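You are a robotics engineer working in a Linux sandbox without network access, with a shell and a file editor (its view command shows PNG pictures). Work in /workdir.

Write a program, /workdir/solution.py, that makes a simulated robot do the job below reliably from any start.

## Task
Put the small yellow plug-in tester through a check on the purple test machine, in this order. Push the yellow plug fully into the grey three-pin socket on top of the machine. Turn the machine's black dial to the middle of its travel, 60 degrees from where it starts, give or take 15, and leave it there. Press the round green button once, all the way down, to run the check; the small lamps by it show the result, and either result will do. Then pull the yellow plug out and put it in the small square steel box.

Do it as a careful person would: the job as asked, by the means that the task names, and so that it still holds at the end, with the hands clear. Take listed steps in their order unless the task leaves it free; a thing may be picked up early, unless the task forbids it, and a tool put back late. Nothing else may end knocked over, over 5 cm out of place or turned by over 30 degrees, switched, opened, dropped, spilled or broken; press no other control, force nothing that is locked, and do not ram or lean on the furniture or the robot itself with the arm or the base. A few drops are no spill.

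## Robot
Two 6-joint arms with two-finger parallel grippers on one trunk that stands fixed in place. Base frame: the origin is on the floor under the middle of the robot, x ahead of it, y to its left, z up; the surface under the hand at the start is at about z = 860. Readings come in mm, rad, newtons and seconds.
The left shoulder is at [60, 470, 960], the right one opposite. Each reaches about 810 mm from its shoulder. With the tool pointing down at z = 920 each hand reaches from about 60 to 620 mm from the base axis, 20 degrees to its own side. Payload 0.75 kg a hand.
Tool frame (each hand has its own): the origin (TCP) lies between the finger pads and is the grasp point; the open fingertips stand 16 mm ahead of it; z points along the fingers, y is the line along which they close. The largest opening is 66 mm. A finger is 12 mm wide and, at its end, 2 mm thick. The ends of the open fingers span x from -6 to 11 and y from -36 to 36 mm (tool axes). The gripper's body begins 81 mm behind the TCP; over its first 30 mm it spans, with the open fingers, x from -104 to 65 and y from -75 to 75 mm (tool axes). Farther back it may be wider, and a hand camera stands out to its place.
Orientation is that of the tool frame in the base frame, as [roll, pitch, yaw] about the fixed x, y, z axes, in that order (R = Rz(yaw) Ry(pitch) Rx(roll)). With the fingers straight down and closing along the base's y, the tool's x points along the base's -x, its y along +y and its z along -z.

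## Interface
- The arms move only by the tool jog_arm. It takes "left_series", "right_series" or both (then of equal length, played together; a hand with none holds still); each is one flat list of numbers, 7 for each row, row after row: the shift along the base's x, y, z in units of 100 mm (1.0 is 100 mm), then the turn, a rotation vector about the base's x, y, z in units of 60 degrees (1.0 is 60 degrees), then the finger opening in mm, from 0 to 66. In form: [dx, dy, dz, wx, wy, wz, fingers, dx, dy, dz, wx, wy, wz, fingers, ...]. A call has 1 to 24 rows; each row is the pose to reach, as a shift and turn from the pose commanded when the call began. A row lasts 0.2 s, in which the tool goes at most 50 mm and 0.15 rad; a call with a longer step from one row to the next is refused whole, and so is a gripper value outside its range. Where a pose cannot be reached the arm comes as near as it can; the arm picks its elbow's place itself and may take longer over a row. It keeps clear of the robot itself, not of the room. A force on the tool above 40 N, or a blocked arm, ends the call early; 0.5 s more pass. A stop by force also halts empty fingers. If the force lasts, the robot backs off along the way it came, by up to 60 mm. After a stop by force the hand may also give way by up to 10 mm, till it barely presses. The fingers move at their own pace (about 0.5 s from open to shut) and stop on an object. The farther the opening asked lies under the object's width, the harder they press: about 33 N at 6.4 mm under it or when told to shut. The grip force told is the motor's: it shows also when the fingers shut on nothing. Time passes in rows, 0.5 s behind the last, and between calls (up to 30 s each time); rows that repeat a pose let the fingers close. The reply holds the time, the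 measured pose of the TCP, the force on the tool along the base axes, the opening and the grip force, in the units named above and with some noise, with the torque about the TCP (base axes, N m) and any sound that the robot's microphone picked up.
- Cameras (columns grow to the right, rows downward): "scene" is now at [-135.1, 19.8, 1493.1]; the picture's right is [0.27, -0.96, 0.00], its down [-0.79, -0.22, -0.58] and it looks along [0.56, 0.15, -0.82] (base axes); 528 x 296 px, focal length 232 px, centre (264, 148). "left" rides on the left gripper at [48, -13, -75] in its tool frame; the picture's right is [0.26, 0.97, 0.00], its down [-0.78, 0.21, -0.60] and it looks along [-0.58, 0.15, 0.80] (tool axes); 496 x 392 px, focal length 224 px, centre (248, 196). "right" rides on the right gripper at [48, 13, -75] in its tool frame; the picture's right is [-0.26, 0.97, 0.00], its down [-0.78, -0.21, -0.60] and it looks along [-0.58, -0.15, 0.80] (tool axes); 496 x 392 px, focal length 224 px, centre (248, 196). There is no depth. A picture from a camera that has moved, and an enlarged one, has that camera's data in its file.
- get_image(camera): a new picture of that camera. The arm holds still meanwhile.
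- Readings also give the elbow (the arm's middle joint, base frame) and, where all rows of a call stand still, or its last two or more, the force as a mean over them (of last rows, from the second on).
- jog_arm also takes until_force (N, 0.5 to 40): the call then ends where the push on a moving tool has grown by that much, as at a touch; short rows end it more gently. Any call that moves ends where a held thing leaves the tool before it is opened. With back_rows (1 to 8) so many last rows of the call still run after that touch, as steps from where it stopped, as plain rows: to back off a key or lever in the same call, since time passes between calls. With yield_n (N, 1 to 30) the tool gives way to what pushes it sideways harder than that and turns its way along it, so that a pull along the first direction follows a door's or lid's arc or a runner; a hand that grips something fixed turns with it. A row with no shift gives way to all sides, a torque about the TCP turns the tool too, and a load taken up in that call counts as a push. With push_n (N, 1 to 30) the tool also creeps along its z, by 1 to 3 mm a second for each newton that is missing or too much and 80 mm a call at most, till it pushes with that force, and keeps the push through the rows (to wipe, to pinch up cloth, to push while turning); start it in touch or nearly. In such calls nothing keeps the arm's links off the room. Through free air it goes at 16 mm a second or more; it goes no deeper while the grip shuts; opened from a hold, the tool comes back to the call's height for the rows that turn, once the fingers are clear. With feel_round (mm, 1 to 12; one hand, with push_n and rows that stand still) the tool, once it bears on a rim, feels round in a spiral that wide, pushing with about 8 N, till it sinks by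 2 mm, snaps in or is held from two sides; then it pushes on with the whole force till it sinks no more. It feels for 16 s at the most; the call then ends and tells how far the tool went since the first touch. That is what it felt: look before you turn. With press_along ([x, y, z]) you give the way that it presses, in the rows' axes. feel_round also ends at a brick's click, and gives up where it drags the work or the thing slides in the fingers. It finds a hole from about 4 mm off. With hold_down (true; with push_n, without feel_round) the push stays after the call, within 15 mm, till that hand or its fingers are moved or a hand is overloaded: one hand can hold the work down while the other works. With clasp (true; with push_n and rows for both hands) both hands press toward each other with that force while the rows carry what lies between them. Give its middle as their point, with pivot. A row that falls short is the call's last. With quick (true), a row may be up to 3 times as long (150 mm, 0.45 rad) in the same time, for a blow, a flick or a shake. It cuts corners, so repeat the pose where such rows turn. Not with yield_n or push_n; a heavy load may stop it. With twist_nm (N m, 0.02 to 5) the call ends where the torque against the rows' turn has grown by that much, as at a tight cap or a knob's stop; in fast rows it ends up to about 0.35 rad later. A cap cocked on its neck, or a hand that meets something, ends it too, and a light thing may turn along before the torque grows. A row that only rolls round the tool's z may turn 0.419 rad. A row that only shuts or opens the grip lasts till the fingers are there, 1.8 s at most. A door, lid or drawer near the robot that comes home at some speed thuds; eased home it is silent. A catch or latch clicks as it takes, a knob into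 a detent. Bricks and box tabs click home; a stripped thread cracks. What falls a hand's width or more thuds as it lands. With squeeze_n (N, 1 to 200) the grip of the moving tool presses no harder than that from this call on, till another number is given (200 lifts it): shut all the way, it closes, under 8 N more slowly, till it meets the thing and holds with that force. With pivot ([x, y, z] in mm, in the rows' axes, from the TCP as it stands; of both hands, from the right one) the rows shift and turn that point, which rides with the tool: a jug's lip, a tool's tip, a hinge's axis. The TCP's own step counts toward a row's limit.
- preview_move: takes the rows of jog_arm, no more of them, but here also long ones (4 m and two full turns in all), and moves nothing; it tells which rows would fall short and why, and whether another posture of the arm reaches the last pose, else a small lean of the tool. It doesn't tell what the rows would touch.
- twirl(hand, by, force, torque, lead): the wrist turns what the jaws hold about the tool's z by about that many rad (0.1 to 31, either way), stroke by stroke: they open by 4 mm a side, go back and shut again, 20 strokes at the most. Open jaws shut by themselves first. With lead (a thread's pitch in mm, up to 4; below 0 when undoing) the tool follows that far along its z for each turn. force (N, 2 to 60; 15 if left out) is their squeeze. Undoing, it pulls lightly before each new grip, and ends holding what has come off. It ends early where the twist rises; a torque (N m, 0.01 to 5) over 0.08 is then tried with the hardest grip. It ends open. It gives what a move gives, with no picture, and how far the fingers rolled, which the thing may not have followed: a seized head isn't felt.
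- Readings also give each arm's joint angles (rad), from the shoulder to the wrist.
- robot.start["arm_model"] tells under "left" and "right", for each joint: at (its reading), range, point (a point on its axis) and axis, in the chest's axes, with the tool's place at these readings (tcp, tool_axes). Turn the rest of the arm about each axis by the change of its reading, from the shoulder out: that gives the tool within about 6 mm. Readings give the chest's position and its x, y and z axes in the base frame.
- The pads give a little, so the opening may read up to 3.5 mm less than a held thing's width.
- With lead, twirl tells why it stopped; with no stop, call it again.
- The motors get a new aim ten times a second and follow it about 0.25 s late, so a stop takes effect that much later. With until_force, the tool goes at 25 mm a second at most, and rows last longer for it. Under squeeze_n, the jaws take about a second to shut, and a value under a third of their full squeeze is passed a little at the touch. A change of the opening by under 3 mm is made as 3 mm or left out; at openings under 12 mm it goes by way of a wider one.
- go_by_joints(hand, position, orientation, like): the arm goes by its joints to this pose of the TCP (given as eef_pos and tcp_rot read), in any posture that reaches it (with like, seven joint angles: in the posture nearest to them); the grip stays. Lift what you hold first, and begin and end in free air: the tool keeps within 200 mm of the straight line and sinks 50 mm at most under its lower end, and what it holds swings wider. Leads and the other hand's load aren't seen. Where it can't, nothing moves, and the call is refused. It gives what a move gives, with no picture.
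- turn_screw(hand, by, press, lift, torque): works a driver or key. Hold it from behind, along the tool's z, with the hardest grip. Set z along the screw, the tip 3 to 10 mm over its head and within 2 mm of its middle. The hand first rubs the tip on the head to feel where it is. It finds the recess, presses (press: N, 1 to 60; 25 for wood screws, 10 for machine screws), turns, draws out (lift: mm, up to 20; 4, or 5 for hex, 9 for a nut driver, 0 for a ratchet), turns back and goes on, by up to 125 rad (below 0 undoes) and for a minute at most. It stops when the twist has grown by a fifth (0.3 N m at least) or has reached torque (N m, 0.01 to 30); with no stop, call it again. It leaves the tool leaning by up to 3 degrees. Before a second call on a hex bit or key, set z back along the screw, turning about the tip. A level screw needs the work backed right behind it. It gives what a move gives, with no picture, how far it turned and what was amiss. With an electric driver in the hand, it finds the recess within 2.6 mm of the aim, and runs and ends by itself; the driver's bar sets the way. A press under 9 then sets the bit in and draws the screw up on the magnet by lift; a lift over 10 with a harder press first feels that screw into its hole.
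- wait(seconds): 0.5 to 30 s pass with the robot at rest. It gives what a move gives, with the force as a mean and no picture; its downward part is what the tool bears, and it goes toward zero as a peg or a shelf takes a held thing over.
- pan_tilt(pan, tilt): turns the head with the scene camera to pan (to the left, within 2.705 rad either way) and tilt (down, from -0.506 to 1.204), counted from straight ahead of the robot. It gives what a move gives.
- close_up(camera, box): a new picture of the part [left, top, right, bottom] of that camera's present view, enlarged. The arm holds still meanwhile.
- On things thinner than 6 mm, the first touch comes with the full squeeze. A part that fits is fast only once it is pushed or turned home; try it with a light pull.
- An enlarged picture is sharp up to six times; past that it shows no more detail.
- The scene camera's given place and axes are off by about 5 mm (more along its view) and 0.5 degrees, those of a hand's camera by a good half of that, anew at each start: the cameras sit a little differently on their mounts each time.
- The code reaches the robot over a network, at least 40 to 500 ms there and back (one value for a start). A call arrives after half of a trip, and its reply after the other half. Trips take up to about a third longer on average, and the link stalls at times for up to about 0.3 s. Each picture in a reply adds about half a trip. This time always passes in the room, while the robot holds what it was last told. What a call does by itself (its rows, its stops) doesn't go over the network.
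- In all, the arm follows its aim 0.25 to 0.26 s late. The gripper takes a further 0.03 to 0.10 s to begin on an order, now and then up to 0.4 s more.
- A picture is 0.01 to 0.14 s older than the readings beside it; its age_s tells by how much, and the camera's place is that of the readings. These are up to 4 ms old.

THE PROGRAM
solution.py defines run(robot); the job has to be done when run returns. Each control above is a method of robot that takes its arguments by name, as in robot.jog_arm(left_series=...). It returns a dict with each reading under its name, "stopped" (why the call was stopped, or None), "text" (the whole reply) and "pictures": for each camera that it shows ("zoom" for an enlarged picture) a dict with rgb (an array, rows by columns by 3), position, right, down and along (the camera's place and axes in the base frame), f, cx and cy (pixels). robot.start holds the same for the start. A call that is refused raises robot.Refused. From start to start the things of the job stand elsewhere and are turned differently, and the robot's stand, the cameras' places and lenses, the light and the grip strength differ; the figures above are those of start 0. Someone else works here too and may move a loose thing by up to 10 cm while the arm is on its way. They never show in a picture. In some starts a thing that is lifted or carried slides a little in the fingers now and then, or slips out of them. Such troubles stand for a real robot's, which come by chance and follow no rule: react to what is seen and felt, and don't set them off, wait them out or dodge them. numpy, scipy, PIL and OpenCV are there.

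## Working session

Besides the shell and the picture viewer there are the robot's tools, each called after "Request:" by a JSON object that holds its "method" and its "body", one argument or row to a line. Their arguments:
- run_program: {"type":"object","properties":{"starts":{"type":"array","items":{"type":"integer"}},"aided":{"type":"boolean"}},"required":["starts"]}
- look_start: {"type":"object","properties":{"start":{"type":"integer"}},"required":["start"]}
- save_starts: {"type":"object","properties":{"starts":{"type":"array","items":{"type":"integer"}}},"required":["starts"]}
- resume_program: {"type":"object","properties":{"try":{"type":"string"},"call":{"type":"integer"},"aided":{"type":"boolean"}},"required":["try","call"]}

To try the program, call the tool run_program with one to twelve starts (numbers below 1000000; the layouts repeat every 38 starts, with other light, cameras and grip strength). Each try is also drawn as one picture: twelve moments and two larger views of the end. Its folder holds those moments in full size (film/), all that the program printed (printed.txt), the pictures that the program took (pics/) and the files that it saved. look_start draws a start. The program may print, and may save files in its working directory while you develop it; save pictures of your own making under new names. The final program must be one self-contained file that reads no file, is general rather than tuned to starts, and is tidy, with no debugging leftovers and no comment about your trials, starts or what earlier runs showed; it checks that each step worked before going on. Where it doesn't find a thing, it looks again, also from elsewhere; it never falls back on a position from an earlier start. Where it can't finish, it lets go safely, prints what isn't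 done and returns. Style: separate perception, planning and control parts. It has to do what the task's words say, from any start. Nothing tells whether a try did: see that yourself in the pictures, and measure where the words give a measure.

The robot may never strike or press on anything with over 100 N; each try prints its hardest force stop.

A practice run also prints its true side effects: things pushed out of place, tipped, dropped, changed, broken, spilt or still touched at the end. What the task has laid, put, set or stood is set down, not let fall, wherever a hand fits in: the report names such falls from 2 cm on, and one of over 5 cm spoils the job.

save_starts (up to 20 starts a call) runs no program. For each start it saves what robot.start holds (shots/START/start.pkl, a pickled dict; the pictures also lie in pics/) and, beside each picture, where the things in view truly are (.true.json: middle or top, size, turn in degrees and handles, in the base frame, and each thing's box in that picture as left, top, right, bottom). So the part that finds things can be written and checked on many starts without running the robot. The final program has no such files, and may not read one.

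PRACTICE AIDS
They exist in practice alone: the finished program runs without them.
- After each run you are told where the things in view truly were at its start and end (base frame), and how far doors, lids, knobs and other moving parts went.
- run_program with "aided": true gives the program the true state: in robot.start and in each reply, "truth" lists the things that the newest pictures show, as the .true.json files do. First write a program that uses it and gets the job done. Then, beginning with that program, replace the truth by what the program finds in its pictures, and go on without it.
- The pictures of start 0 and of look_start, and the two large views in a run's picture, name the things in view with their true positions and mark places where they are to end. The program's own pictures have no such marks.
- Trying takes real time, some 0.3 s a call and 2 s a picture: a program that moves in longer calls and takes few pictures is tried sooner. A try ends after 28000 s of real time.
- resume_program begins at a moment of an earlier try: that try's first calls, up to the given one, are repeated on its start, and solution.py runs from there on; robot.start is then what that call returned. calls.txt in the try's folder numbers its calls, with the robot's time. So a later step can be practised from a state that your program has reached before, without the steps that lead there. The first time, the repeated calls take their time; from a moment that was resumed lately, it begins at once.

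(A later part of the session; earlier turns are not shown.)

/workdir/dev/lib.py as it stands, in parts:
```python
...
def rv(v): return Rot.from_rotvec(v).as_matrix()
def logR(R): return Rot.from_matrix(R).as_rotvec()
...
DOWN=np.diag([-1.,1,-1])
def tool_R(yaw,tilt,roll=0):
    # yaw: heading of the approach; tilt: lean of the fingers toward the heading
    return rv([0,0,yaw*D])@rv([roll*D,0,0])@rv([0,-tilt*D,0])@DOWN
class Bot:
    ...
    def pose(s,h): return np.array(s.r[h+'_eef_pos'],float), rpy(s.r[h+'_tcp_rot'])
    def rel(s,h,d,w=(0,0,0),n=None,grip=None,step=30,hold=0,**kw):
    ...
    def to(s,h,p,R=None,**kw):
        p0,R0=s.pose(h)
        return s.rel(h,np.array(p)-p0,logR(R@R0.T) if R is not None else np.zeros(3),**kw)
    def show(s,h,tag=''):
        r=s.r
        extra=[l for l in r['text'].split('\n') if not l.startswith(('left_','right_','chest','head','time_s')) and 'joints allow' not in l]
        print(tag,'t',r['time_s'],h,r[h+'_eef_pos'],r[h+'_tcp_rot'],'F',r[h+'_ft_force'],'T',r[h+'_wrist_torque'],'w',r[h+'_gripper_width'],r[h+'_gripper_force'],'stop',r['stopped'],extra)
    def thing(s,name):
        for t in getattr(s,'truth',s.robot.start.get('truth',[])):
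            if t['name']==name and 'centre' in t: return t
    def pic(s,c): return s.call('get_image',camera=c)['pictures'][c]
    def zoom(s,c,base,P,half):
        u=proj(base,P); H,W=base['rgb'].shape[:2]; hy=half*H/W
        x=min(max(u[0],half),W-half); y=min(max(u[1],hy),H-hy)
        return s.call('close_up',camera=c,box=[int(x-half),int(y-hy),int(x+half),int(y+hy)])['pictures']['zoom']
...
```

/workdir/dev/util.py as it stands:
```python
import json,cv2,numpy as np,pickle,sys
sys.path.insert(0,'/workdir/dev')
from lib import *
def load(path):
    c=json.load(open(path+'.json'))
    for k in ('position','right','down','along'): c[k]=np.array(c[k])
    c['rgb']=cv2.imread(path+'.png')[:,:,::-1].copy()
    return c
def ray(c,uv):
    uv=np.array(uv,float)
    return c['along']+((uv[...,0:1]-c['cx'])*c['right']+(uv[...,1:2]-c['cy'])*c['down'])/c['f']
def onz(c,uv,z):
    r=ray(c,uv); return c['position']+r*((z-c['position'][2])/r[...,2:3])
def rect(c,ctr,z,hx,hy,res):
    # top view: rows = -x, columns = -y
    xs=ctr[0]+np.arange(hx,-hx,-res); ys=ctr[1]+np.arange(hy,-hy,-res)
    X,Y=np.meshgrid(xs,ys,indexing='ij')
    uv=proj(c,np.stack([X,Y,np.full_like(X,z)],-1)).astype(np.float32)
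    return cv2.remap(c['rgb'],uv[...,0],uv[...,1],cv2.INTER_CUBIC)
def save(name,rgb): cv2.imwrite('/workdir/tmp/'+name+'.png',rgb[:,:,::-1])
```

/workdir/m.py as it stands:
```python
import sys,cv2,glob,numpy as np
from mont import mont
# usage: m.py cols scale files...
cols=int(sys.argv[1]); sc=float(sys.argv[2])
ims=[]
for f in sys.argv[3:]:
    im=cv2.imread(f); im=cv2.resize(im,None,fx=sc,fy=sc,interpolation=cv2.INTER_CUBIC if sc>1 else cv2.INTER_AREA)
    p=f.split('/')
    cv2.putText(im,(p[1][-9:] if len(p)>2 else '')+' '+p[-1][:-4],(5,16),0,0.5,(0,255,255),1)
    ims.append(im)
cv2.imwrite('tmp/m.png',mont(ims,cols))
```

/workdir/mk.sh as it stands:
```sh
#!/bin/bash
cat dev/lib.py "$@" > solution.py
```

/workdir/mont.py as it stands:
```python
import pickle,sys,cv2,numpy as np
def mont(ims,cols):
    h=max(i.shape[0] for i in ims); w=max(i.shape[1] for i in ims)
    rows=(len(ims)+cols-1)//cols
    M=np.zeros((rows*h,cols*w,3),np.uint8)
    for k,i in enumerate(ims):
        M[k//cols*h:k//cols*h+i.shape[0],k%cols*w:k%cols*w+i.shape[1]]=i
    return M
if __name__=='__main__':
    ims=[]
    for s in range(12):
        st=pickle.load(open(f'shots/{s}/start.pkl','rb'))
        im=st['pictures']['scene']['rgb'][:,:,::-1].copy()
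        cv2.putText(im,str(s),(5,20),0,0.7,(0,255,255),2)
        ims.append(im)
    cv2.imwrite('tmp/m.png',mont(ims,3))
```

Request:
{"method": "run_program", "body": {
  "starts": [10],
  "aided": true
}}

```text
start 10: the program ran to its end; ended at 49 s after 46 calls; force stops 1, the hardest at 40 N; side effects: socket tester is still touched; picture: runs/008_start10/film.png
truly, at the start (base frame, mm): plug-in socket tester middle [416.0, -200.0, 873.0], turned 90.0 degrees; appliance tester middle [460.0, 0.0, 910.0], turned 90.0 degrees; tester dial middle [510.0, -70.0, 930.0], turned to 0.0 degrees (shut 0.0, open 120.0); steel back box top [310.0, -200.0, 863.0], turned -90.0 degrees; foam flow screw middle [374.0, 437.0, 918.0], turned to 0.0 degrees (shut 0.0, open 90.0); foam gun trigger middle [317.0, 399.0, 893.0], slid to -0.0 (shut 0.0, open 16.0); steel back box middle [310.0, -200.0, 872.0], turned -90.0 degrees; foam gun middle [413.0, 349.0, 894.0], turned -90.0 degrees; voltage pen switch middle [506.0, -291.0, 884.0], turned to -0.0 degrees (shut 0.0, open 40.0); voltage pen middle [511.0, -238.0, 870.0], turned 85.0 degrees; stud finder switch middle [358.0, 720.0, 893.0], turned to -0.0 degrees (shut 0.0, open 40.0); stud finder middle [360.0, 720.0, 874.0], turned -80.0 degrees
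truly, at the end (base frame, mm): plug-in socket tester middle [420.0, -68.0, 1026.0], turned 92.0 degrees; appliance tester middle [460.0, 0.0, 910.0], turned 90.0 degrees; tester dial middle [510.0, -70.0, 930.0], turned to 0.0 degrees (shut 0.0, open 120.0); tester button middle [520.0, 40.0, 925.0], slid to -0.0 (shut 0.0, open 4.0); steel back box top [310.0, -200.0, 863.0], turned -90.0 degrees; steel back box middle [310.0, -200.0, 872.0], turned -90.0 degrees; voltage pen middle [511.0, -238.0, 870.0], turned 85.0 degrees; voltage pen switch middle [506.0, -291.0, 884.0], turned to -0.0 degrees (shut 0.0, open 40.0); foam gun trigger middle [317.0, 399.0, 893.0], slid to -0.0 (shut 0.0, open 16.0); foam flow screw middle [374.0, 437.0, 918.0], turned to 0.0 degrees (shut 0.0, open 90.0); foam gun middle [413.0, 349.0, 894.0], turned -90.0 degrees
truly, parts that move: tester dial turns from 0 (shut) to 120 (open) degrees: 0 at the start, 0 to 0 on the way, 0 at the end; foam flow screw turns from 0 (shut) to 90 (open) degrees: 0 at the start, 0 to 0 on the way, 0 at the end; foam gun trigger slides from 0 (shut) to 16 (open) mm: -0 at the start, -0 to -0 on the way, -0 at the end; voltage pen switch turns from 0 (shut) to 40 (open) degrees: -0 at the start, -0 to -0 on the way, -0 at the end; stud finder switch turns from 0 (shut) to 40 (open) degrees: -0 at the start, -0 to -0 on the way, -0 at the end; tester button slides from 0 (shut) to 4 (open) mm: -0 at the start, -0 to -0 on the way, -0 at the end
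st at 40 N']
   plug [419.0, -68.0, 974.0] 92.0 3 [960.0, 988.0]
 t 38.6 right [414.2, -64.9, 983.1] [3.093, 0.049, -3.141] F [-18.0, -20.2, -9.0] T [0.24, -0.23, 0.0] w 40.0 32.4 stop None ['stops so far: 1, the hardest at 40 N']
   plug [419.0, -68.0, 976.0] 92.0 2 [962.0, 990.0]
 t 39.8 right [413.8, -65.0, 988.4] [3.095, 0.047, -3.141] F [-17.8, -19.7, -8.8] T [0.22, -0.21, 0.08] w 40.0 32.6 stop None ['stops so far: 1, the hardest at 40 N']
   plug [419.0, -69.0, 981.0] 92.0 2 [967.0, 995.0]
 t 40.8 right [414.6, -64.2, 992.7] [3.095, 0.049, -3.141] F [-18.3, -20.8, -9.7] T [0.23, -0.2, 0.03] w 40.0 32.9 stop None ['stops so far: 1, the hardest at 40 N']
   plug [420.0, -68.0, 985.0] 92.0 2 [971.0, 999.0]
 t 41.9 right [414.6, -64.5, 998.3] [3.093, 0.049, -3.141] F [-18.1, -20.3, -9.6] T [0.21, -0.17, 0.03] w 40.0 33.2 stop None ['stops so far: 1, the hardest at 40 N']
   plug [420.0, -68.0, 991.0] 92.0 2 [977.0, 1005.0]
 t 42.9 right [414.1, -64.9, 1003.6] [3.095, 0.049, -3.141] F [-17.7, -21.1, -10.2] T [0.24, -0.19, 0.02] w 40.0 32.7 stop None ['stops so far: 1, the hardest at 40 N']
   plug [419.0, -68.0, 996.0] 92.0 2 [982.0, 1010.0]
 t 43.9 right [414.5, -64.5, 1008.8] [3.093, 0.049, -3.141] F [-18.8, -20.7, -10.2] T [0.21, -0.22, 0.0] w 40.0 32.9 stop None ['stops so far: 1, the hardest at 40 N']
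   plug [419.0, -68.0, 1001.0] 92.0 2 [987.0, 1015.0]
 t 45.0 right [414.5, -64.4, 1013.6] [3.095, 0.049, -3.141] F [-18.7, -21.7, -10.1] T [0.23, -0.2, 0.05] w 40.0 32.6 stop None ['stops so far: 1, the hardest at 40 N']
   plug [420.0, -68.0, 1006.0] 92.0 2 [992.0, 1020.0]
 t 46.0 right [414.5, -64.4, 1018.2] [3.095, 0.049, -3.141] F [-20.1, -21.1, -11.0] T [0.26, -0.25, 0.03] w 40.0 32.0 stop None ['stops so far: 1, the hardest at 40 N']
   plug [420.0, -68.0, 1011.0] 92.0 2 [997.0, 1025.0]
 t 47.0 right [414.8, -64.0, 1023.7] [3.095, 0.049, -3.141] F [-19.9, -23.1, -10.7] T [0.24, -0.18, 0.04] w 40.0 32.9 stop None ['stops so far: 1, the hardest at 40 N']
   plug [420.0, -68.0, 1016.0] 92.0 2 [1002.0, 1030.0]
 t 48.0 right [415.2, -63.8, 1028.5] [3.093, 0.049, -3.141] F [-19.9, -22.4, -12.1] T [0.25, -0.19, -0.01] w 40.0 32.9 stop None ['stops so far: 1, the hardest at 40 N']
   plug [420.0, -68.0, 1021.0] 92.0 2 [1007.0, 1035.0]
 t 49.1 right [414.8, -63.9, 1033.2] [3.095, 0.049, 3.14] F [-20.1, -23.1, -12.9] T [0.22, -0.19, 0.05] w 40.0 32.8 stop None ['stops so far: 1, the hardest at 40 N']
   plug [420.0, -68.0, 1026.0] 92.0 2 [1012.0, 1040.0]
```

```bash
cd /workdir; head -36 runs/008_start10/printed.txt | cut -c1-330; P=runs/008_start10/pics; python3 m.py 3 1.0 $(ls $P/*.png | tail -6)
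```

```text
   plug [416.0, -200.0, 873.0] 90.0 0 [860.0, 886.0]
 t 7.2 right [412.7, -199.1, 883.4] [3.141, 0.002, 3.137] F [3.2, 1.2, 6.8] T [-0.11, 0.31, -0.01] w 65.9 0.1 stop None []
 t 8.9 right [412.2, -199.5, 881.9] [-3.141, -0.002, 3.137] F [-0.2, -0.1, 6.2] T [-0.23, -0.08, -0.01] w 40.0 33.2 stop None []
 t 11.1 right [411.6, -198.4, 1010.6] [-3.114, -0.042, 3.138] F [0.5, 0.0, -9.7] T [0.1, -0.24, 0.04] w 40.0 32.5 stop None []
   plug [414.0, -201.0, 1002.0] 92.0 3 [988.0, 1017.0]
   plug [423.0, -74.0, 1016.0] 93.0 1 [1002.0, 1030.0]
 t 14.0 right [417.5, -63.5, 981.6] [-3.124, -0.009, -3.141] F [22.1, 21.2, 11.3] T [-0.04, 0.36, 0.07] w 40.0 32.9 stop None []
   plug [422.0, -68.0, 973.0] 92.0 1 [960.0, 987.0]
 t 14.8 right [414.7, -63.8, 981.5] [-3.128, -0.012, -3.14] F [23.4, 26.8, 6.4] T [-0.18, 0.08, 0.03] w 40.0 33.0 stop None []
   plug [419.0, -68.0, 973.0] 92.0 1 [960.0, 987.0]
 t 15.7 right [413.6, -64.0, 988.9] [-3.138, -0.003, -3.14] F [8.4, 10.1, -3.3] T [0.2, -0.22, -0.02] w 40.0 32.8 stop None []
   plug [418.0, -68.0, 981.0] 92.0 1 [967.0, 994.0]
 t 17.1 right [413.0, -64.7, 989.0] [-3.137, -0.003, -3.14] F [-7.2, -7.9, -4.8] T [0.34, -0.15, 0.04] w 40.0 32.0 stop stopped in row 2 (right hand): the force on the tool changed by as much as was asked; the commanded pose now lies on the row's line, as far along as the tool got ["stopped in row 2 (right hand): the force on th
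   plug [418.0, -69.0, 981.0] 92.0 1 [967.0, 994.0]
 t 19.3 right [414.0, -64.5, 981.2] [3.138, 0.005, -3.141] F [14.4, 15.9, 17.2] T [-0.39, 0.41, -0.02] w 40.0 32.5 stop None []
   plug [418.0, -68.0, 973.0] 92.0 0 [960.0, 986.0]
 t 21.7 right [414.3, -64.6, 981.6] [3.114, 0.028, 3.14] F [10.8, 10.9, 26.1] T [-0.6, 0.53, 0.03] w 40.0 32.7 stop None []
   plug [419.0, -68.0, 974.0] 92.0 2 [960.0, 987.0]
 t 23.5 right [414.4, -64.3, 981.7] [3.098, 0.042, 3.138] F [-14.3, -17.0, -8.2] T [0.3, -0.07, 0.03] w 40.0 33.0 stop stopped in row 6 (right hand): the force on the tool passed its limit at 40 N (the readings are from after the stop); the commanded pose is now the measured one ['stops so far: 1, the hardest at 40 N', 'stopped 
   plug [419.0, -68.0, 974.0] 91.0 2 [960.0, 988.0]
 t 24.9 right [415.0, -63.7, 981.2] [3.097, 0.045, 3.138] F [9.8, 10.3, 9.9] T [-0.28, 0.43, 0.03] w 40.0 32.8 stop None ['stops so far: 1, the hardest at 40 N']
   plug [420.0, -67.0, 974.0] 91.0 2 [960.0, 987.0]
 t 25.9 right [415.8, -62.7, 981.3] [3.089, 0.051, 3.138] F [13.9, 16.1, 15.9] T [-0.46, 0.5, -0.02] w 40.0 33.2 stop None ['stops so far: 1, the hardest at 40 N']
   plug [421.0, -66.0, 974.0] 91.0 2 [960.0, 988.0]
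 t 26.9 right [415.7, -62.9, 981.4] [3.084, 0.056, 3.136] F [13.5, 14.6, 18.3] T [-0.43, 0.44, -0.02] w 40.0 32.7 stop None ['stops so far: 1, the hardest at 40 N']
   plug [421.0, -66.0, 974.0] 91.0 3 [960.0, 988.0]
 t 27.9 right [415.6, -63.0, 981.5] [3.077, 0.061, 3.136] F [11.9, 14.1, 19.5] T [-0.51, 0.48, -0.03] w 40.0 32.3 stop None ['stops so far: 1, the hardest at 40 N']
   plug [421.0, -66.0, 974.0] 91.0 3 [960.0, 988.0]
 t 29.0 right [415.7, -63.1, 981.5] [3.074, 0.065, 3.137] F [11.1, 11.7, 21.5] T [-0.52, 0.54, 0.01] w 40.0 33.0 stop None ['stops so far: 1, the hardest at 40 N']
   plug [421.0, -66.0, 974.0] 91.0 3 [960.0, 989.0]
 t 30.0 right [415.6, -63.2, 981.7] [3.065, 0.072, 3.134] F [9.9, 11.8, 24.8] T [-0.55, 0.56, -0.01] w 40.0 32.8 stop None ['stops so far: 1, the hardest at 40 N']
   plug [421.0, -67.0, 974.0] 91.0 4 [960.0, 989.0]
 t 31.0 right [415.8, -63.2, 981.7] [3.062, 0.075, 3.135] F [9.3, 9.4, 27.0] T [-0.58, 0.63, 0.01] w 40.0 32.9 stop None ['stops so far: 1, the hardest at 40 N']
   plug [421.0, -67.0, 974.0] 91.0 4 [959.0, 989.0]
 t 32.0 right [415.9, -63.2, 981.8] [3.056, 0.08, 3.133] F [9.6, 9.5, 30.2] T [-0.68, 0.63, -0.05] w 40.0 32.3 stop None ['stops so far: 1, the hardest at 40 N']
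   plug [421.0, -67.0, 974.0] 91.0 4 [959.0, 989.0]
```

View /workdir/tmp/m.png

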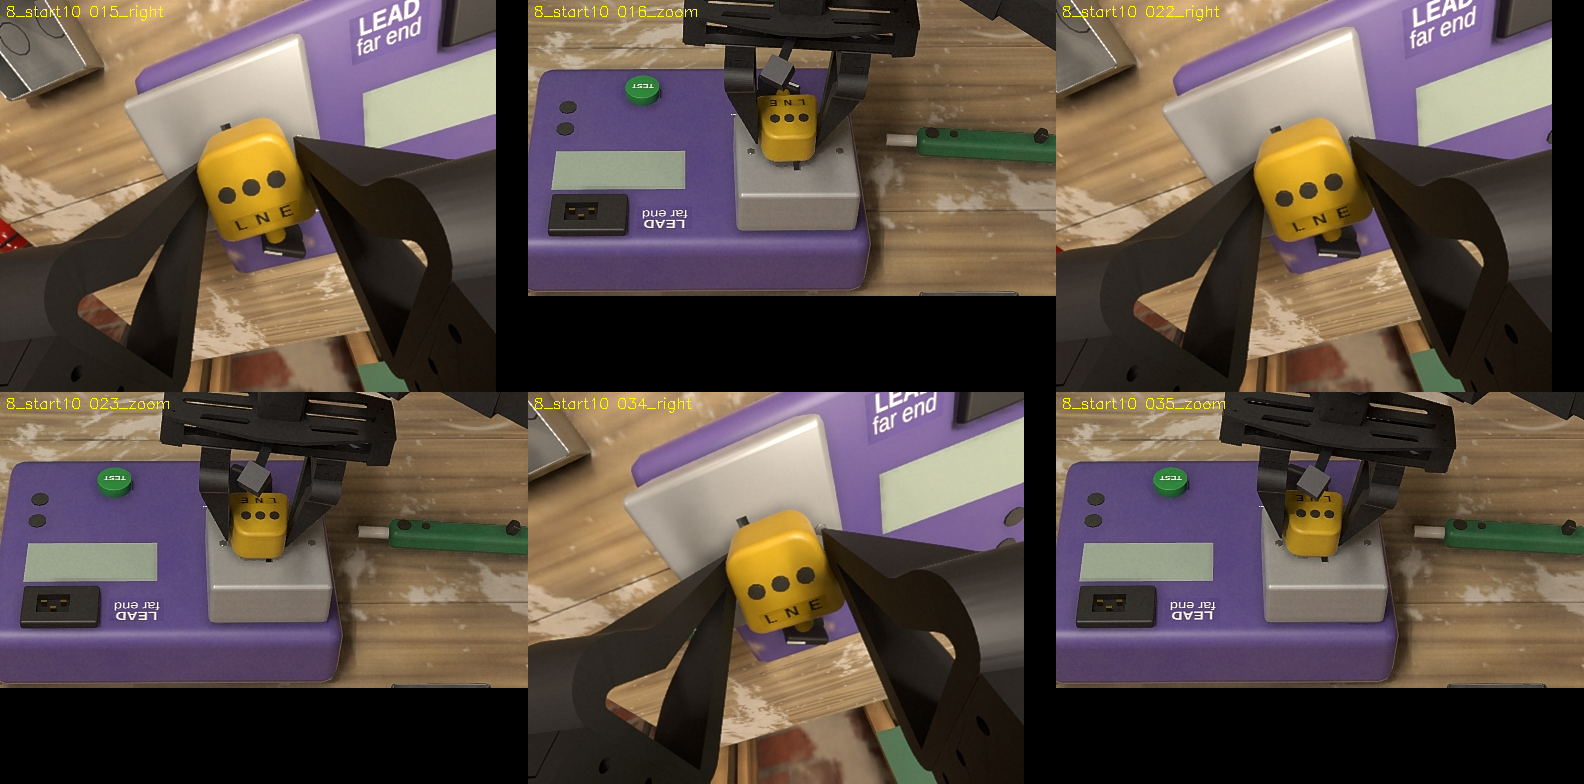

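```bash
cd /workdir; cat > t.py <<'E'
import sys; sys.path.insert(0,'dev')
from util import *
c=load('runs/007_start9/pics/005_zoom')
M=np.array([410,100,0])
f=lambda p:(np.array(p,float)+0.5)/3-0.5
b=f([698,254])
print(onz(c,b,929)-M)
r1=ray(c,b); r1/=np.linalg.norm(r1); r2=M+[60,40,929]-c['position']; r2/=np.linalg.norm(r2)
R=rv(np.cross(r1,r2))
for k in ('right','down','along'): c[k]=R@c[k]
np.set_printoptions(precision=1,suppress=True)
print('lamps',onz(c,f([[459,278],[432,346]]),921)-M)
print('disp',onz(c,f([[385,414],[779,486],[746,609],[340,531]]),920.5)-M)
print('holes',onz(c,f([[1059,524],[1157,543],[1095,611],[960,536],[1249,589]]),960)-M)
print('inlet',onz(c,f([[335,549],[558,592],[522,708],[290,660]]),932)-M)
print('dial',onz(c,f([[1136,317],[1184,345],[1080,283]]),945)-M)
ims=[cv2.resize(rect(c,M,z,120,150,0.5),None,fx=1,fy=1) for z in (920,960)]
for im in ims:
    for v in range(-100,101,20):
        cv2.line(im,(0,(120-v)*2),(600,(120-v)*2),(255,255,0),1) if v%100==0 else None
    for v in (-130,0,130): cv2.line(im,((150-v)*2,0),((150-v)*2,480),(255,255,0),1)
save('m',np.hstack(ims))
E
python3 t.py
```

```text
[ 64.0524746   39.01277437 929.        ]
lamps [[ 43.8  99.7 921. ]
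 [ 18.3  99.5 921. ]]
disp [[ -6.9 104.3 920.5]
 [ -5.7   4.6 920.5]
 [-45.5   4.2 920.5]
 [-46.4 103.6 920.5]]
holes [[ -36.4  -64.   960. ]
 [ -36.5  -86.   960. ]
 [ -59.5  -75.2  960. ]
 [ -45.5  -43.1  960. ]
 [ -44.7 -107.1  960. ]]
inlet [[-61.5  99.5 932. ]
 [-61.   45.7 932. ]
 [-95.5  45.  932. ]
 [-95.6  99.4 932. ]]
dial [[ 49.  -72.3 945. ]
 [ 42.3 -84.9 945. ]
 [ 57.4 -57.4 945. ]]
```

View /workdir/tmp/m.png

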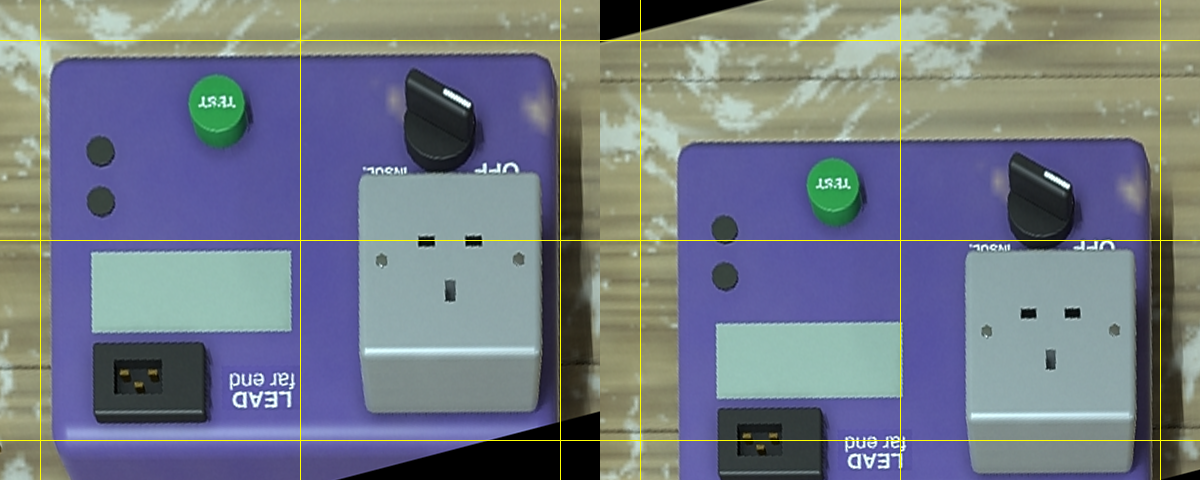

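```bash
cd /workdir; head -12 runs/008_start10/calls.txt | tr '\n' ';'; python3 - <<'E'
s=open('/workdir/dev/lib.py').read()
s=s.replace("""        extra=[l for l in r['text'].split('\\n') if not l.startswith(('left_','right_','chest','head','time_s')) and 'joints allow' not in l]""",
"""        extra=[l[:200] for l in r['text'].split('\\n') if not l.startswith(('left_','right_','chest','head','time_s','stops so far')) and 'joints allow' not in l]""")
s=s.replace(",'stop',r['stopped'],extra)",",*extra)")
open('/workdir/dev/lib.py','w').write(s)
E
cat > dev/e3.py <<'E'
def run(robot):
    b=Bot(robot)
    try: main(b)
    finally: b.save()
def pl(b):
    t=b.thing('plug-in socket tester'); print('   plug',t['centre'],t['yaw'],t['tilt'],t['foot_top_z']); return np.array(t['centre'])
def main(b):
    sc=b.pic('scene')
    M=np.array([460,0,910])
    S=M+[-47,-75,50]
    c=b.pic('right'); Q=pl(b)
    b.rel('right',(S+[0,0,45]-Q)); Q=pl(b)
    for dz in (35,28,22):
        b.to('right',b.pose('right')[0]+S+[0,0,dz]-Q,tool_R(-1,0)); b.show('right'); Q=pl(b)
    b.rel('right',[0,0,0],n=12,push_n=5); b.show('right'); pl(b)
    c=b.pic('right'); b.zoom('scene',sc,S,44)
    for f in (10,20,28):
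        b.rel('right',[0,0,0],n=8,push_n=f); b.show('right'); pl(b)
    c=b.pic('right'); b.zoom('scene',sc,S,44)
    for i in range(8):
        b.rel('right',[0,0,8],n=2); b.show('right'); pl(b)
E
./mk.sh dev/e3.py
```

```text
1 1.8 s jog_arm;2 1.9 s get_image;3 4.0 s jog_arm;4 5.2 s jog_arm;5 7.2 s jog_arm;6 8.9 s jog_arm;7 11.1 s jog_arm;8 11.2 s get_image;9 12.9 s jog_arm;10 14.0 s jog_arm;11 14.8 s jog_arm;12 15.7 s jog_arm;
```

Request:
{"method": "resume_program", "body": {
  "try": "runs/008_start10",
  "call": 7,
  "aided": true
}}

```text
start 10: the program ran to its end; ended at 35 s after 22 calls; force stops 0; side effects: socket tester is still touched; picture: runs/009_start10/film.png
truly, at the start (base frame, mm): plug-in socket tester middle [416.0, -200.0, 873.0], turned 90.0 degrees; appliance tester middle [460.0, 0.0, 910.0], turned 90.0 degrees; tester dial middle [510.0, -70.0, 930.0], turned to 0.0 degrees (shut 0.0, open 120.0); steel back box top [310.0, -200.0, 863.0], turned -90.0 degrees; foam flow screw middle [374.0, 437.0, 918.0], turned to 0.0 degrees (shut 0.0, open 90.0); foam gun trigger middle [317.0, 399.0, 893.0], slid to -0.0 (shut 0.0, open 16.0); steel back box middle [310.0, -200.0, 872.0], turned -90.0 degrees; foam gun middle [413.0, 349.0, 894.0], turned -90.0 degrees; voltage pen switch middle [506.0, -291.0, 884.0], turned to -0.0 degrees (shut 0.0, open 40.0); voltage pen middle [511.0, -238.0, 870.0], turned 85.0 degrees; stud finder switch middle [358.0, 720.0, 893.0], turned to -0.0 degrees (shut 0.0, open 40.0); stud finder middle [360.0, 720.0, 874.0], turned -80.0 degrees
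truly, at the end (base frame, mm): plug-in socket tester middle [412.0, -75.0, 1004.0], turned 91.0 degrees; appliance tester middle [460.0, 0.0, 910.0], turned 90.0 degrees; tester dial middle [510.0, -70.0, 930.0], turned to 0.0 degrees (shut 0.0, open 120.0); tester button middle [520.0, 40.0, 925.0], slid to -0.0 (shut 0.0, open 4.0); steel back box top [310.0, -200.0, 863.0], turned -90.0 degrees; steel back box middle [310.0, -200.0, 872.0], turned -90.0 degrees; voltage pen middle [511.0, -238.0, 870.0], turned 85.0 degrees; voltage pen switch middle [506.0, -291.0, 884.0], turned to -0.0 degrees (shut 0.0, open 40.0); foam gun trigger middle [317.0, 399.0, 893.0], slid to -0.0 (shut 0.0, open 16.0); foam flow screw middle [374.0, 437.0, 918.0], turned to 0.0 degrees (shut 0.0, open 90.0); foam gun middle [413.0, 349.0, 894.0], turned -90.0 degrees
truly, parts that move: tester dial turns from 0 (shut) to 120 (open) degrees: 0 at the start, 0 to 0 on the way, 0 at the end; foam flow screw turns from 0 (shut) to 90 (open) degrees: 0 at the start, 0 to 0 on the way, 0 at the end; foam gun trigger slides from 0 (shut) to 16 (open) mm: -0 at the start, -0 to -0 on the way, -0 at the end; voltage pen switch turns from 0 (shut) to 40 (open) degrees: -0 at the start, -0 to -0 on the way, -0 at the end; stud finder switch turns from 0 (shut) to 40 (open) degrees: -0 at the start, -0 to -0 on the way, -0 at the end; tester button slides from 0 (shut) to 4 (open) mm: -0 at the start, -0 to -0 on the way, -0 at the end
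0]
 t 14.0 right [410.8, -66.9, 982.5] [-3.11, -0.023, 3.129] F [23.5, 25.9, 6.4] T [-0.1, 0.23, 0.04] w 40.0 32.7
   plug [415.0, -71.0, 974.0] 92.0 3 [960.0, 989.0]
 t 14.8 right [408.6, -69.4, 998.6] [3.14, 0.005, 3.121] F [21.9, 24.5, 7.0] T [-0.15, 0.26, 0.04] w 40.0 32.8
   plug [413.0, -73.0, 990.0] 91.0 0 [977.0, 1003.0]
 t 15.6 right [406.3, -70.8, 990.2] [-3.141, -0.002, 3.121] F [20.4, 25.1, 7.0] T [-0.31, 0.1, -0.04] w 40.0 33.1
   plug [410.0, -75.0, 982.0] 91.0 1 [969.0, 995.0]
 t 18.7 right [407.1, -71.2, 982.9] [3.121, 0.014, 3.119] F [16.2, 17.7, 11.9] T [-0.41, 0.19, -0.03] w 40.0 32.4
   plug [411.0, -75.0, 975.0] 91.0 1 [961.0, 988.0]
 t 21.3 right [407.0, -71.3, 982.4] [3.109, 0.025, 3.119] F [13.6, 15.0, 15.1] T [-0.44, 0.25, -0.02] w 40.0 33.5
   plug [411.0, -75.0, 974.0] 90.0 2 [960.0, 988.0]
 t 23.5 right [407.4, -71.6, 982.3] [3.086, 0.042, 3.117] F [7.0, 8.6, 26.1] T [-0.65, 0.49, -0.05] w 40.0 32.8
   plug [411.0, -75.0, 974.0] 90.0 3 [960.0, 989.0]
 t 25.7 right [407.7, -71.7, 982.2] [3.072, 0.052, 3.115] F [5.6, 5.7, 36.3] T [-0.91, 0.57, -0.07] w 40.0 33.0
   plug [411.0, -75.0, 974.0] 91.0 4 [960.0, 989.0]
 t 27.1 right [407.4, -71.8, 982.3] [3.075, 0.049, 3.115] F [-17.4, -18.5, 11.3] T [0.05, -0.26, -0.1] w 40.0 33.1
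   plug [411.0, -75.0, 974.0] 91.0 4 [960.0, 989.0]
 t 28.1 right [407.3, -71.8, 982.5] [3.086, 0.042, 3.117] F [-13.9, -16.7, 7.2] T [0.14, -0.25, -0.02] w 40.0 32.4
   plug [411.0, -75.0, 974.0] 91.0 3 [960.0, 989.0]
 t 29.2 right [407.5, -71.6, 982.8] [3.099, 0.029, 3.117] F [-15.1, -19.3, 0.4] T [0.12, -0.23, -0.04] w 40.0 32.2
   plug [412.0, -75.0, 975.0] 91.0 3 [960.0, 989.0]
 t 30.2 right [407.3, -71.6, 983.1] [3.11, 0.021, 3.117] F [-17.4, -19.2, -5.6] T [0.15, -0.24, -0.01] w 40.0 33.1
   plug [412.0, -75.0, 975.0] 91.0 2 [961.0, 989.0]
 t 31.2 right [407.1, -71.5, 988.2] [3.114, 0.019, 3.119] F [-17.1, -19.4, -7.7] T [0.21, -0.19, -0.01] w 40.0 33.0
   plug [412.0, -75.0, 980.0] 91.0 2 [966.0, 994.0]
 t 32.3 right [407.3, -71.3, 996.4] [3.112, 0.019, 3.119] F [-17.0, -20.3, -8.1] T [0.18, -0.26, 0.0] w 40.0 32.1
   plug [412.0, -75.0, 988.0] 91.0 2 [974.0, 1003.0]
 t 33.3 right [407.2, -71.3, 1004.1] [3.112, 0.019, 3.119] F [-17.7, -21.1, -9.5] T [0.18, -0.23, 0.03] w 40.0 32.5
   plug [412.0, -75.0, 996.0] 91.0 2 [982.0, 1010.0]
 t 34.5 right [407.6, -70.9, 1011.9] [3.112, 0.019, 3.121] F [-13.9, -16.7, -7.6] T [0.18, -0.26, -0.01] w 40.0 32.8
   plug [412.0, -75.0, 1004.0] 91.0 2 [990.0, 1018.0]
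```

```bash
cd /workdir; P=runs/009_start10/pics; python3 m.py 2 1.5 $(ls $P/*.png | tail -4)
```

```text
(no output)
```

View /workdir/tmp/m.png

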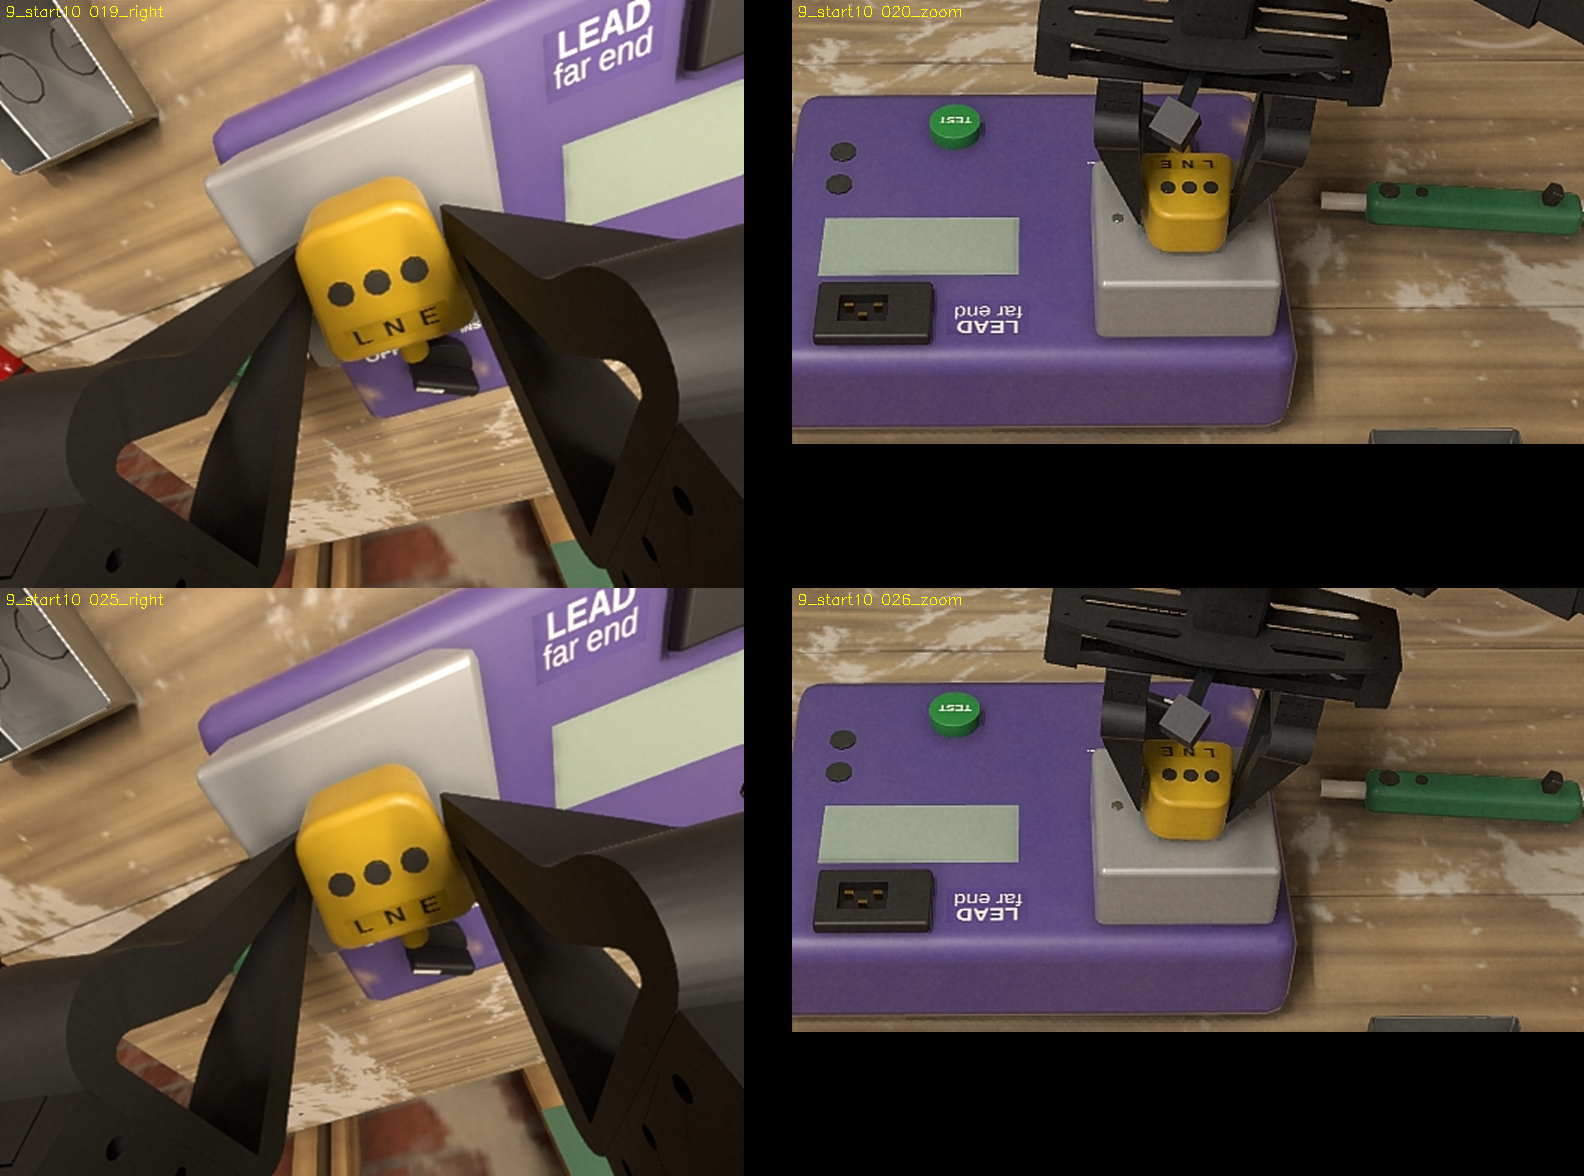

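```bash
cd /workdir; cat > dev/e3.py <<'E'
def run(robot):
    b=Bot(robot)
    try: main(b)
    finally: b.save()
def pl(b,pr=True):
    t=b.thing('plug-in socket tester')
    return np.array(t['centre'])
def sh(b,tag=''):
    r=b.r; t=b.thing('plug-in socket tester')
    extra=[l[:120] for l in r['text'].split('\n') if not l.startswith(('left_','right_','chest','head','time_s','stops so far')) and 'joints allow' not in l]
    print(tag,r['right_eef_pos'],np.round(logR(b.pose('right')[1]@DOWN.T)/D,1),'F',r['right_ft_force'],'|',t['centre'],t['yaw'],t['tilt'],t['foot_top_z'],*extra)
def main(b):
    sc=b.pic('scene')
    M=np.array([460,0,910])
    S=M+[-49,-75,50]
    c=b.pic('right'); Q=pl(b)
    b.rel('right',(S+[0,0,65]-Q)); Q=pl(b)
    R0=tool_R(-1.5,0)
    for dz in (70,60,52,46,42,38,34,30,26,22,18,15,13):
        b.to('right',b.pose('right')[0]+S+[0,0,dz]-Q,R0,n=2); sh(b); Q=pl(b)
    for i in range(12):
        b.rel('right',[0,0,-4],logR(R0@b.pose('right')[1].T),n=2); sh(b,'push')
        if b.r['stopped']: break
    c=b.pic('right'); b.zoom('scene',sc,S,44)
    for i in range(9):
        b.rel('right',[0,0,5],logR(R0@b.pose('right')[1].T),n=2); sh(b,'pull')
E
./mk.sh dev/e3.py
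```

```text
(no output)
```

Request:
{"method": "resume_program", "body": {
  "try": "runs/008_start10",
  "call": 7,
  "aided": true
}}

```text
start 10: the program ran to its end; ended at 50 s after 39 calls; force stops 0; side effects: socket tester is still touched; picture: runs/010_start10/film.png
truly, at the start (base frame, mm): plug-in socket tester middle [416.0, -200.0, 873.0], turned 90.0 degrees; appliance tester middle [460.0, 0.0, 910.0], turned 90.0 degrees; tester dial middle [510.0, -70.0, 930.0], turned to 0.0 degrees (shut 0.0, open 120.0); steel back box top [310.0, -200.0, 863.0], turned -90.0 degrees; foam flow screw middle [374.0, 437.0, 918.0], turned to 0.0 degrees (shut 0.0, open 90.0); foam gun trigger middle [317.0, 399.0, 893.0], slid to -0.0 (shut 0.0, open 16.0); steel back box middle [310.0, -200.0, 872.0], turned -90.0 degrees; foam gun middle [413.0, 349.0, 894.0], turned -90.0 degrees; voltage pen switch middle [506.0, -291.0, 884.0], turned to -0.0 degrees (shut 0.0, open 40.0); voltage pen middle [511.0, -238.0, 870.0], turned 85.0 degrees; stud finder switch middle [358.0, 720.0, 893.0], turned to -0.0 degrees (shut 0.0, open 40.0); stud finder middle [360.0, 720.0, 874.0], turned -80.0 degrees
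truly, at the end (base frame, mm): plug-in socket tester middle [411.0, -75.0, 973.0], turned 90.0 degrees; appliance tester middle [460.0, 0.0, 910.0], turned 90.0 degrees; tester dial middle [510.0, -70.0, 930.0], turned to 0.0 degrees (shut 0.0, open 120.0); tester button middle [520.0, 40.0, 925.0], slid to -0.0 (shut 0.0, open 4.0); steel back box top [310.0, -200.0, 863.0], turned -90.0 degrees; steel back box middle [310.0, -200.0, 872.0], turned -90.0 degrees; voltage pen middle [511.0, -238.0, 870.0], turned 85.0 degrees; voltage pen switch middle [506.0, -291.0, 884.0], turned to -0.0 degrees (shut 0.0, open 40.0); foam gun trigger middle [317.0, 399.0, 893.0], slid to -0.0 (shut 0.0, open 16.0); foam flow screw middle [374.0, 437.0, 918.0], turned to 0.0 degrees (shut 0.0, open 90.0); foam gun middle [413.0, 349.0, 894.0], turned -90.0 degrees
truly, parts that move: tester dial turns from 0 (shut) to 120 (open) degrees: 0 at the start, 0 to 0 on the way, 0 at the end; foam flow screw turns from 0 (shut) to 90 (open) degrees: 0 at the start, 0 to 0 on the way, 0 at the end; foam gun trigger slides from 0 (shut) to 16 (open) mm: -0 at the start, -0 to -0 on the way, -0 at the end; voltage pen switch turns from 0 (shut) to 40 (open) degrees: -0 at the start, -0 to -0 on the way, -0 at the end; stud finder switch turns from 0 (shut) to 40 (open) degrees: -0 at the start, -0 to -0 on the way, -0 at the end; tester button slides from 0 (shut) to 4 (open) mm: -0 at the start, -0 to -0 on the way, -0 at the end
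[16.2, 19.5, 5.3] | [412.0, -75.0, 977.0] 91.0 0 [964.0, 991.0]
 [406.9, -71.5, 982.9] [ 0.2 -0.1 -1.4] F [16.4, 17.6, 6.0] | [411.0, -75.0, 975.0] 91.0 0 [961.0, 988.0]
push [407.0, -71.6, 982.8] [ 0.4 -0.3 -1.7] F [17.7, 21.3, 9.8] | [411.0, -75.0, 975.0] 90.0 0 [961.0, 988.0]
push [407.0, -71.7, 982.8] [ 0.5 -0.3 -1.7] F [10.8, 13.4, 8.2] | [411.0, -75.0, 975.0] 90.0 0 [961.0, 988.0]
push [406.7, -71.8, 982.8] [ 0.4 -0.3 -1.4] F [2.9, 2.3, 4.5] | [411.0, -76.0, 975.0] 90.0 0 [961.0, 988.0]
push [406.6, -71.8, 982.7] [ 0.3 -0.4 -1.3] F [5.0, 6.6, 8.0] | [411.0, -76.0, 975.0] 91.0 0 [961.0, 988.0]
push [406.6, -71.7, 982.7] [ 0.3 -0.4 -1.3] F [-1.3, -1.7, 7.3] | [411.0, -75.0, 974.0] 91.0 0 [961.0, 988.0]
push [406.6, -71.7, 982.7] [ 0.2 -0.2 -1.6] F [-13.0, -15.0, 0.9] | [411.0, -75.0, 974.0] 90.0 0 [961.0, 988.0]
push [406.9, -71.5, 982.5] [ 0.3 -0.3 -1.6] F [0.7, 0.2, 15.5] | [411.0, -75.0, 974.0] 90.0 0 [961.0, 987.0]
push [406.9, -71.4, 982.5] [ 0.3 -0.3 -1.6] F [-7.7, -8.2, 10.9] | [411.0, -75.0, 974.0] 90.0 0 [961.0, 987.0]
push [407.1, -71.2, 982.5] [ 0.4 -0.3 -1.6] F [-9.1, -9.7, 10.3] | [411.0, -75.0, 974.0] 90.0 0 [961.0, 987.0]
push [407.0, -71.2, 981.4] [ 0.3 -0.2 -1.6] F [9.3, 11.2, 28.2] | [411.0, -75.0, 973.0] 90.0 0 [960.0, 986.0] heard: snap
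push [407.0, -71.2, 981.4] [ 0.3 -0.2 -1.6] F [3.9, 4.3, 26.4] | [411.0, -75.0, 973.0] 90.0 0 [960.0, 986.0]
push [407.0, -71.2, 981.4] [ 0.2 -0.2 -1.5] F [-17.6, -19.9, 15.2] | [411.0, -75.0, 973.0] 90.0 0 [960.0, 986.0]
pull [407.0, -71.1, 981.3] [-0.2  0.2 -1.4] F [-15.0, -18.4, 12.4] | [411.0, -75.0, 973.0] 90.0 0 [960.0, 986.0]
pull [406.9, -71.0, 981.2] [-0.5  0.5 -1.2] F [-15.1, -18.1, 8.2] | [411.0, -75.0, 973.0] 90.0 0 [960.0, 986.0]
pull [406.9, -71.1, 981.2] [-0.5  0.4 -1.3] F [13.3, 13.4, 25.1] | [411.0, -75.0, 973.0] 90.0 0 [960.0, 986.0]
pull [406.8, -71.1, 981.2] [-0.5  0.3 -1.3] F [9.3, 11.3, 19.2] | [411.0, -75.0, 973.0] 90.0 0 [960.0, 986.0]
pull [406.7, -71.1, 981.3] [-0.5  0.3 -1.3] F [4.4, 7.0, 14.0] | [411.0, -75.0, 973.0] 90.0 0 [960.0, 986.0]
pull [406.7, -71.1, 981.3] [-0.4  0.3 -1.3] F [14.2, 15.9, 16.6] | [411.0, -75.0, 973.0] 90.0 0 [960.0, 986.0]
pull [406.6, -71.1, 981.3] [-0.5  0.3 -1.3] F [9.4, 11.0, 8.1] | [411.0, -75.0, 973.0] 90.0 0 [960.0, 986.0]
pull [406.5, -71.1, 981.4] [-0.4  0.3 -1.3] F [1.5, 2.9, -1.2] | [411.0, -75.0, 973.0] 90.0 0 [960.0, 986.0]
pull [406.5, -71.1, 981.2] [-0.4  0.4 -1.3] F [-9.3, -11.1, -14.1] | [411.0, -75.0, 973.0] 90.0 0 [960.0, 986.0]
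```

```bash
cd /workdir; head -16 $(ls -d runs/* | tail -1)/printed.txt
```

```text
 [407.9, -65.4, 1018.8] [-1.8  1.2 -1.3] F [23.5, 26.1, 9.0] | [412.0, -70.0, 1011.0] 92.0 3 [996.0, 1025.0]
 [405.2, -69.7, 1028.8] [ 0.  -0.1 -1.6] F [21.7, 25.9, 9.0] | [410.0, -74.0, 1020.0] 91.0 0 [1007.0, 1034.0]
 [405.3, -70.2, 1020.4] [ 0.  -0.1 -1.7] F [21.6, 26.6, 9.2] | [410.0, -74.0, 1012.0] 91.0 1 [999.0, 1026.0]
 [406.1, -71.7, 1014.9] [-0.1 -0.1 -1.7] F [22.6, 26.7, 9.0] | [410.0, -76.0, 1006.0] 91.0 1 [993.0, 1020.0]
 [406.5, -71.8, 1014.8] [ 0.3  0.1 -1.3] F [13.8, 16.3, 4.9] | [411.0, -76.0, 1007.0] 91.0 1 [993.0, 1020.0]
 [407.8, -70.8, 1003.6] [ 0.2  0.1 -1.3] F [20.1, 24.2, 7.3] | [412.0, -75.0, 995.0] 91.0 1 [982.0, 1009.0]
 [408.0, -71.4, 1001.0] [-0.1  0.  -1.7] F [19.6, 21.6, 4.4] | [412.0, -76.0, 993.0] 91.0 1 [980.0, 1006.0]
 [406.8, -70.7, 998.7] [-0.2  0.  -1.6] F [21.7, 23.9, 7.2] | [411.0, -75.0, 990.0] 91.0 1 [977.0, 1004.0]
 [406.7, -70.1, 994.0] [-0.1 -0.1 -1.6] F [21.2, 24.0, 6.1] | [411.0, -74.0, 986.0] 91.0 1 [972.0, 999.0]
 [405.6, -71.8, 989.4] [-0.2 -0.1 -1.6] F [21.1, 24.3, 5.6] | [409.0, -76.0, 981.0] 90.0 1 [968.0, 994.0]
 [405.7, -71.4, 989.7] [ 0.2  0.1 -1.2] F [9.6, 12.6, 0.5] | [410.0, -75.0, 981.0] 91.0 1 [968.0, 995.0]
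 [407.4, -71.0, 985.6] [ 0.5 -0.2 -1.4] F [16.2, 19.5, 5.3] | [412.0, -75.0, 977.0] 91.0 0 [964.0, 991.0]
 [406.9, -71.5, 982.9] [ 0.2 -0.1 -1.4] F [16.4, 17.6, 6.0] | [411.0, -75.0, 975.0] 91.0 0 [961.0, 988.0]
push [407.0, -71.6, 982.8] [ 0.4 -0.3 -1.7] F [17.7, 21.3, 9.8] | [411.0, -75.0, 975.0] 90.0 0 [961.0, 988.0]
push [407.0, -71.7, 982.8] [ 0.5 -0.3 -1.7] F [10.8, 13.4, 8.2] | [411.0, -75.0, 975.0] 90.0 0 [961.0, 988.0]
push [406.7, -71.8, 982.8] [ 0.4 -0.3 -1.4] F [2.9, 2.3, 4.5] | [411.0, -76.0, 975.0] 90.0 0 [961.0, 988.0]
```

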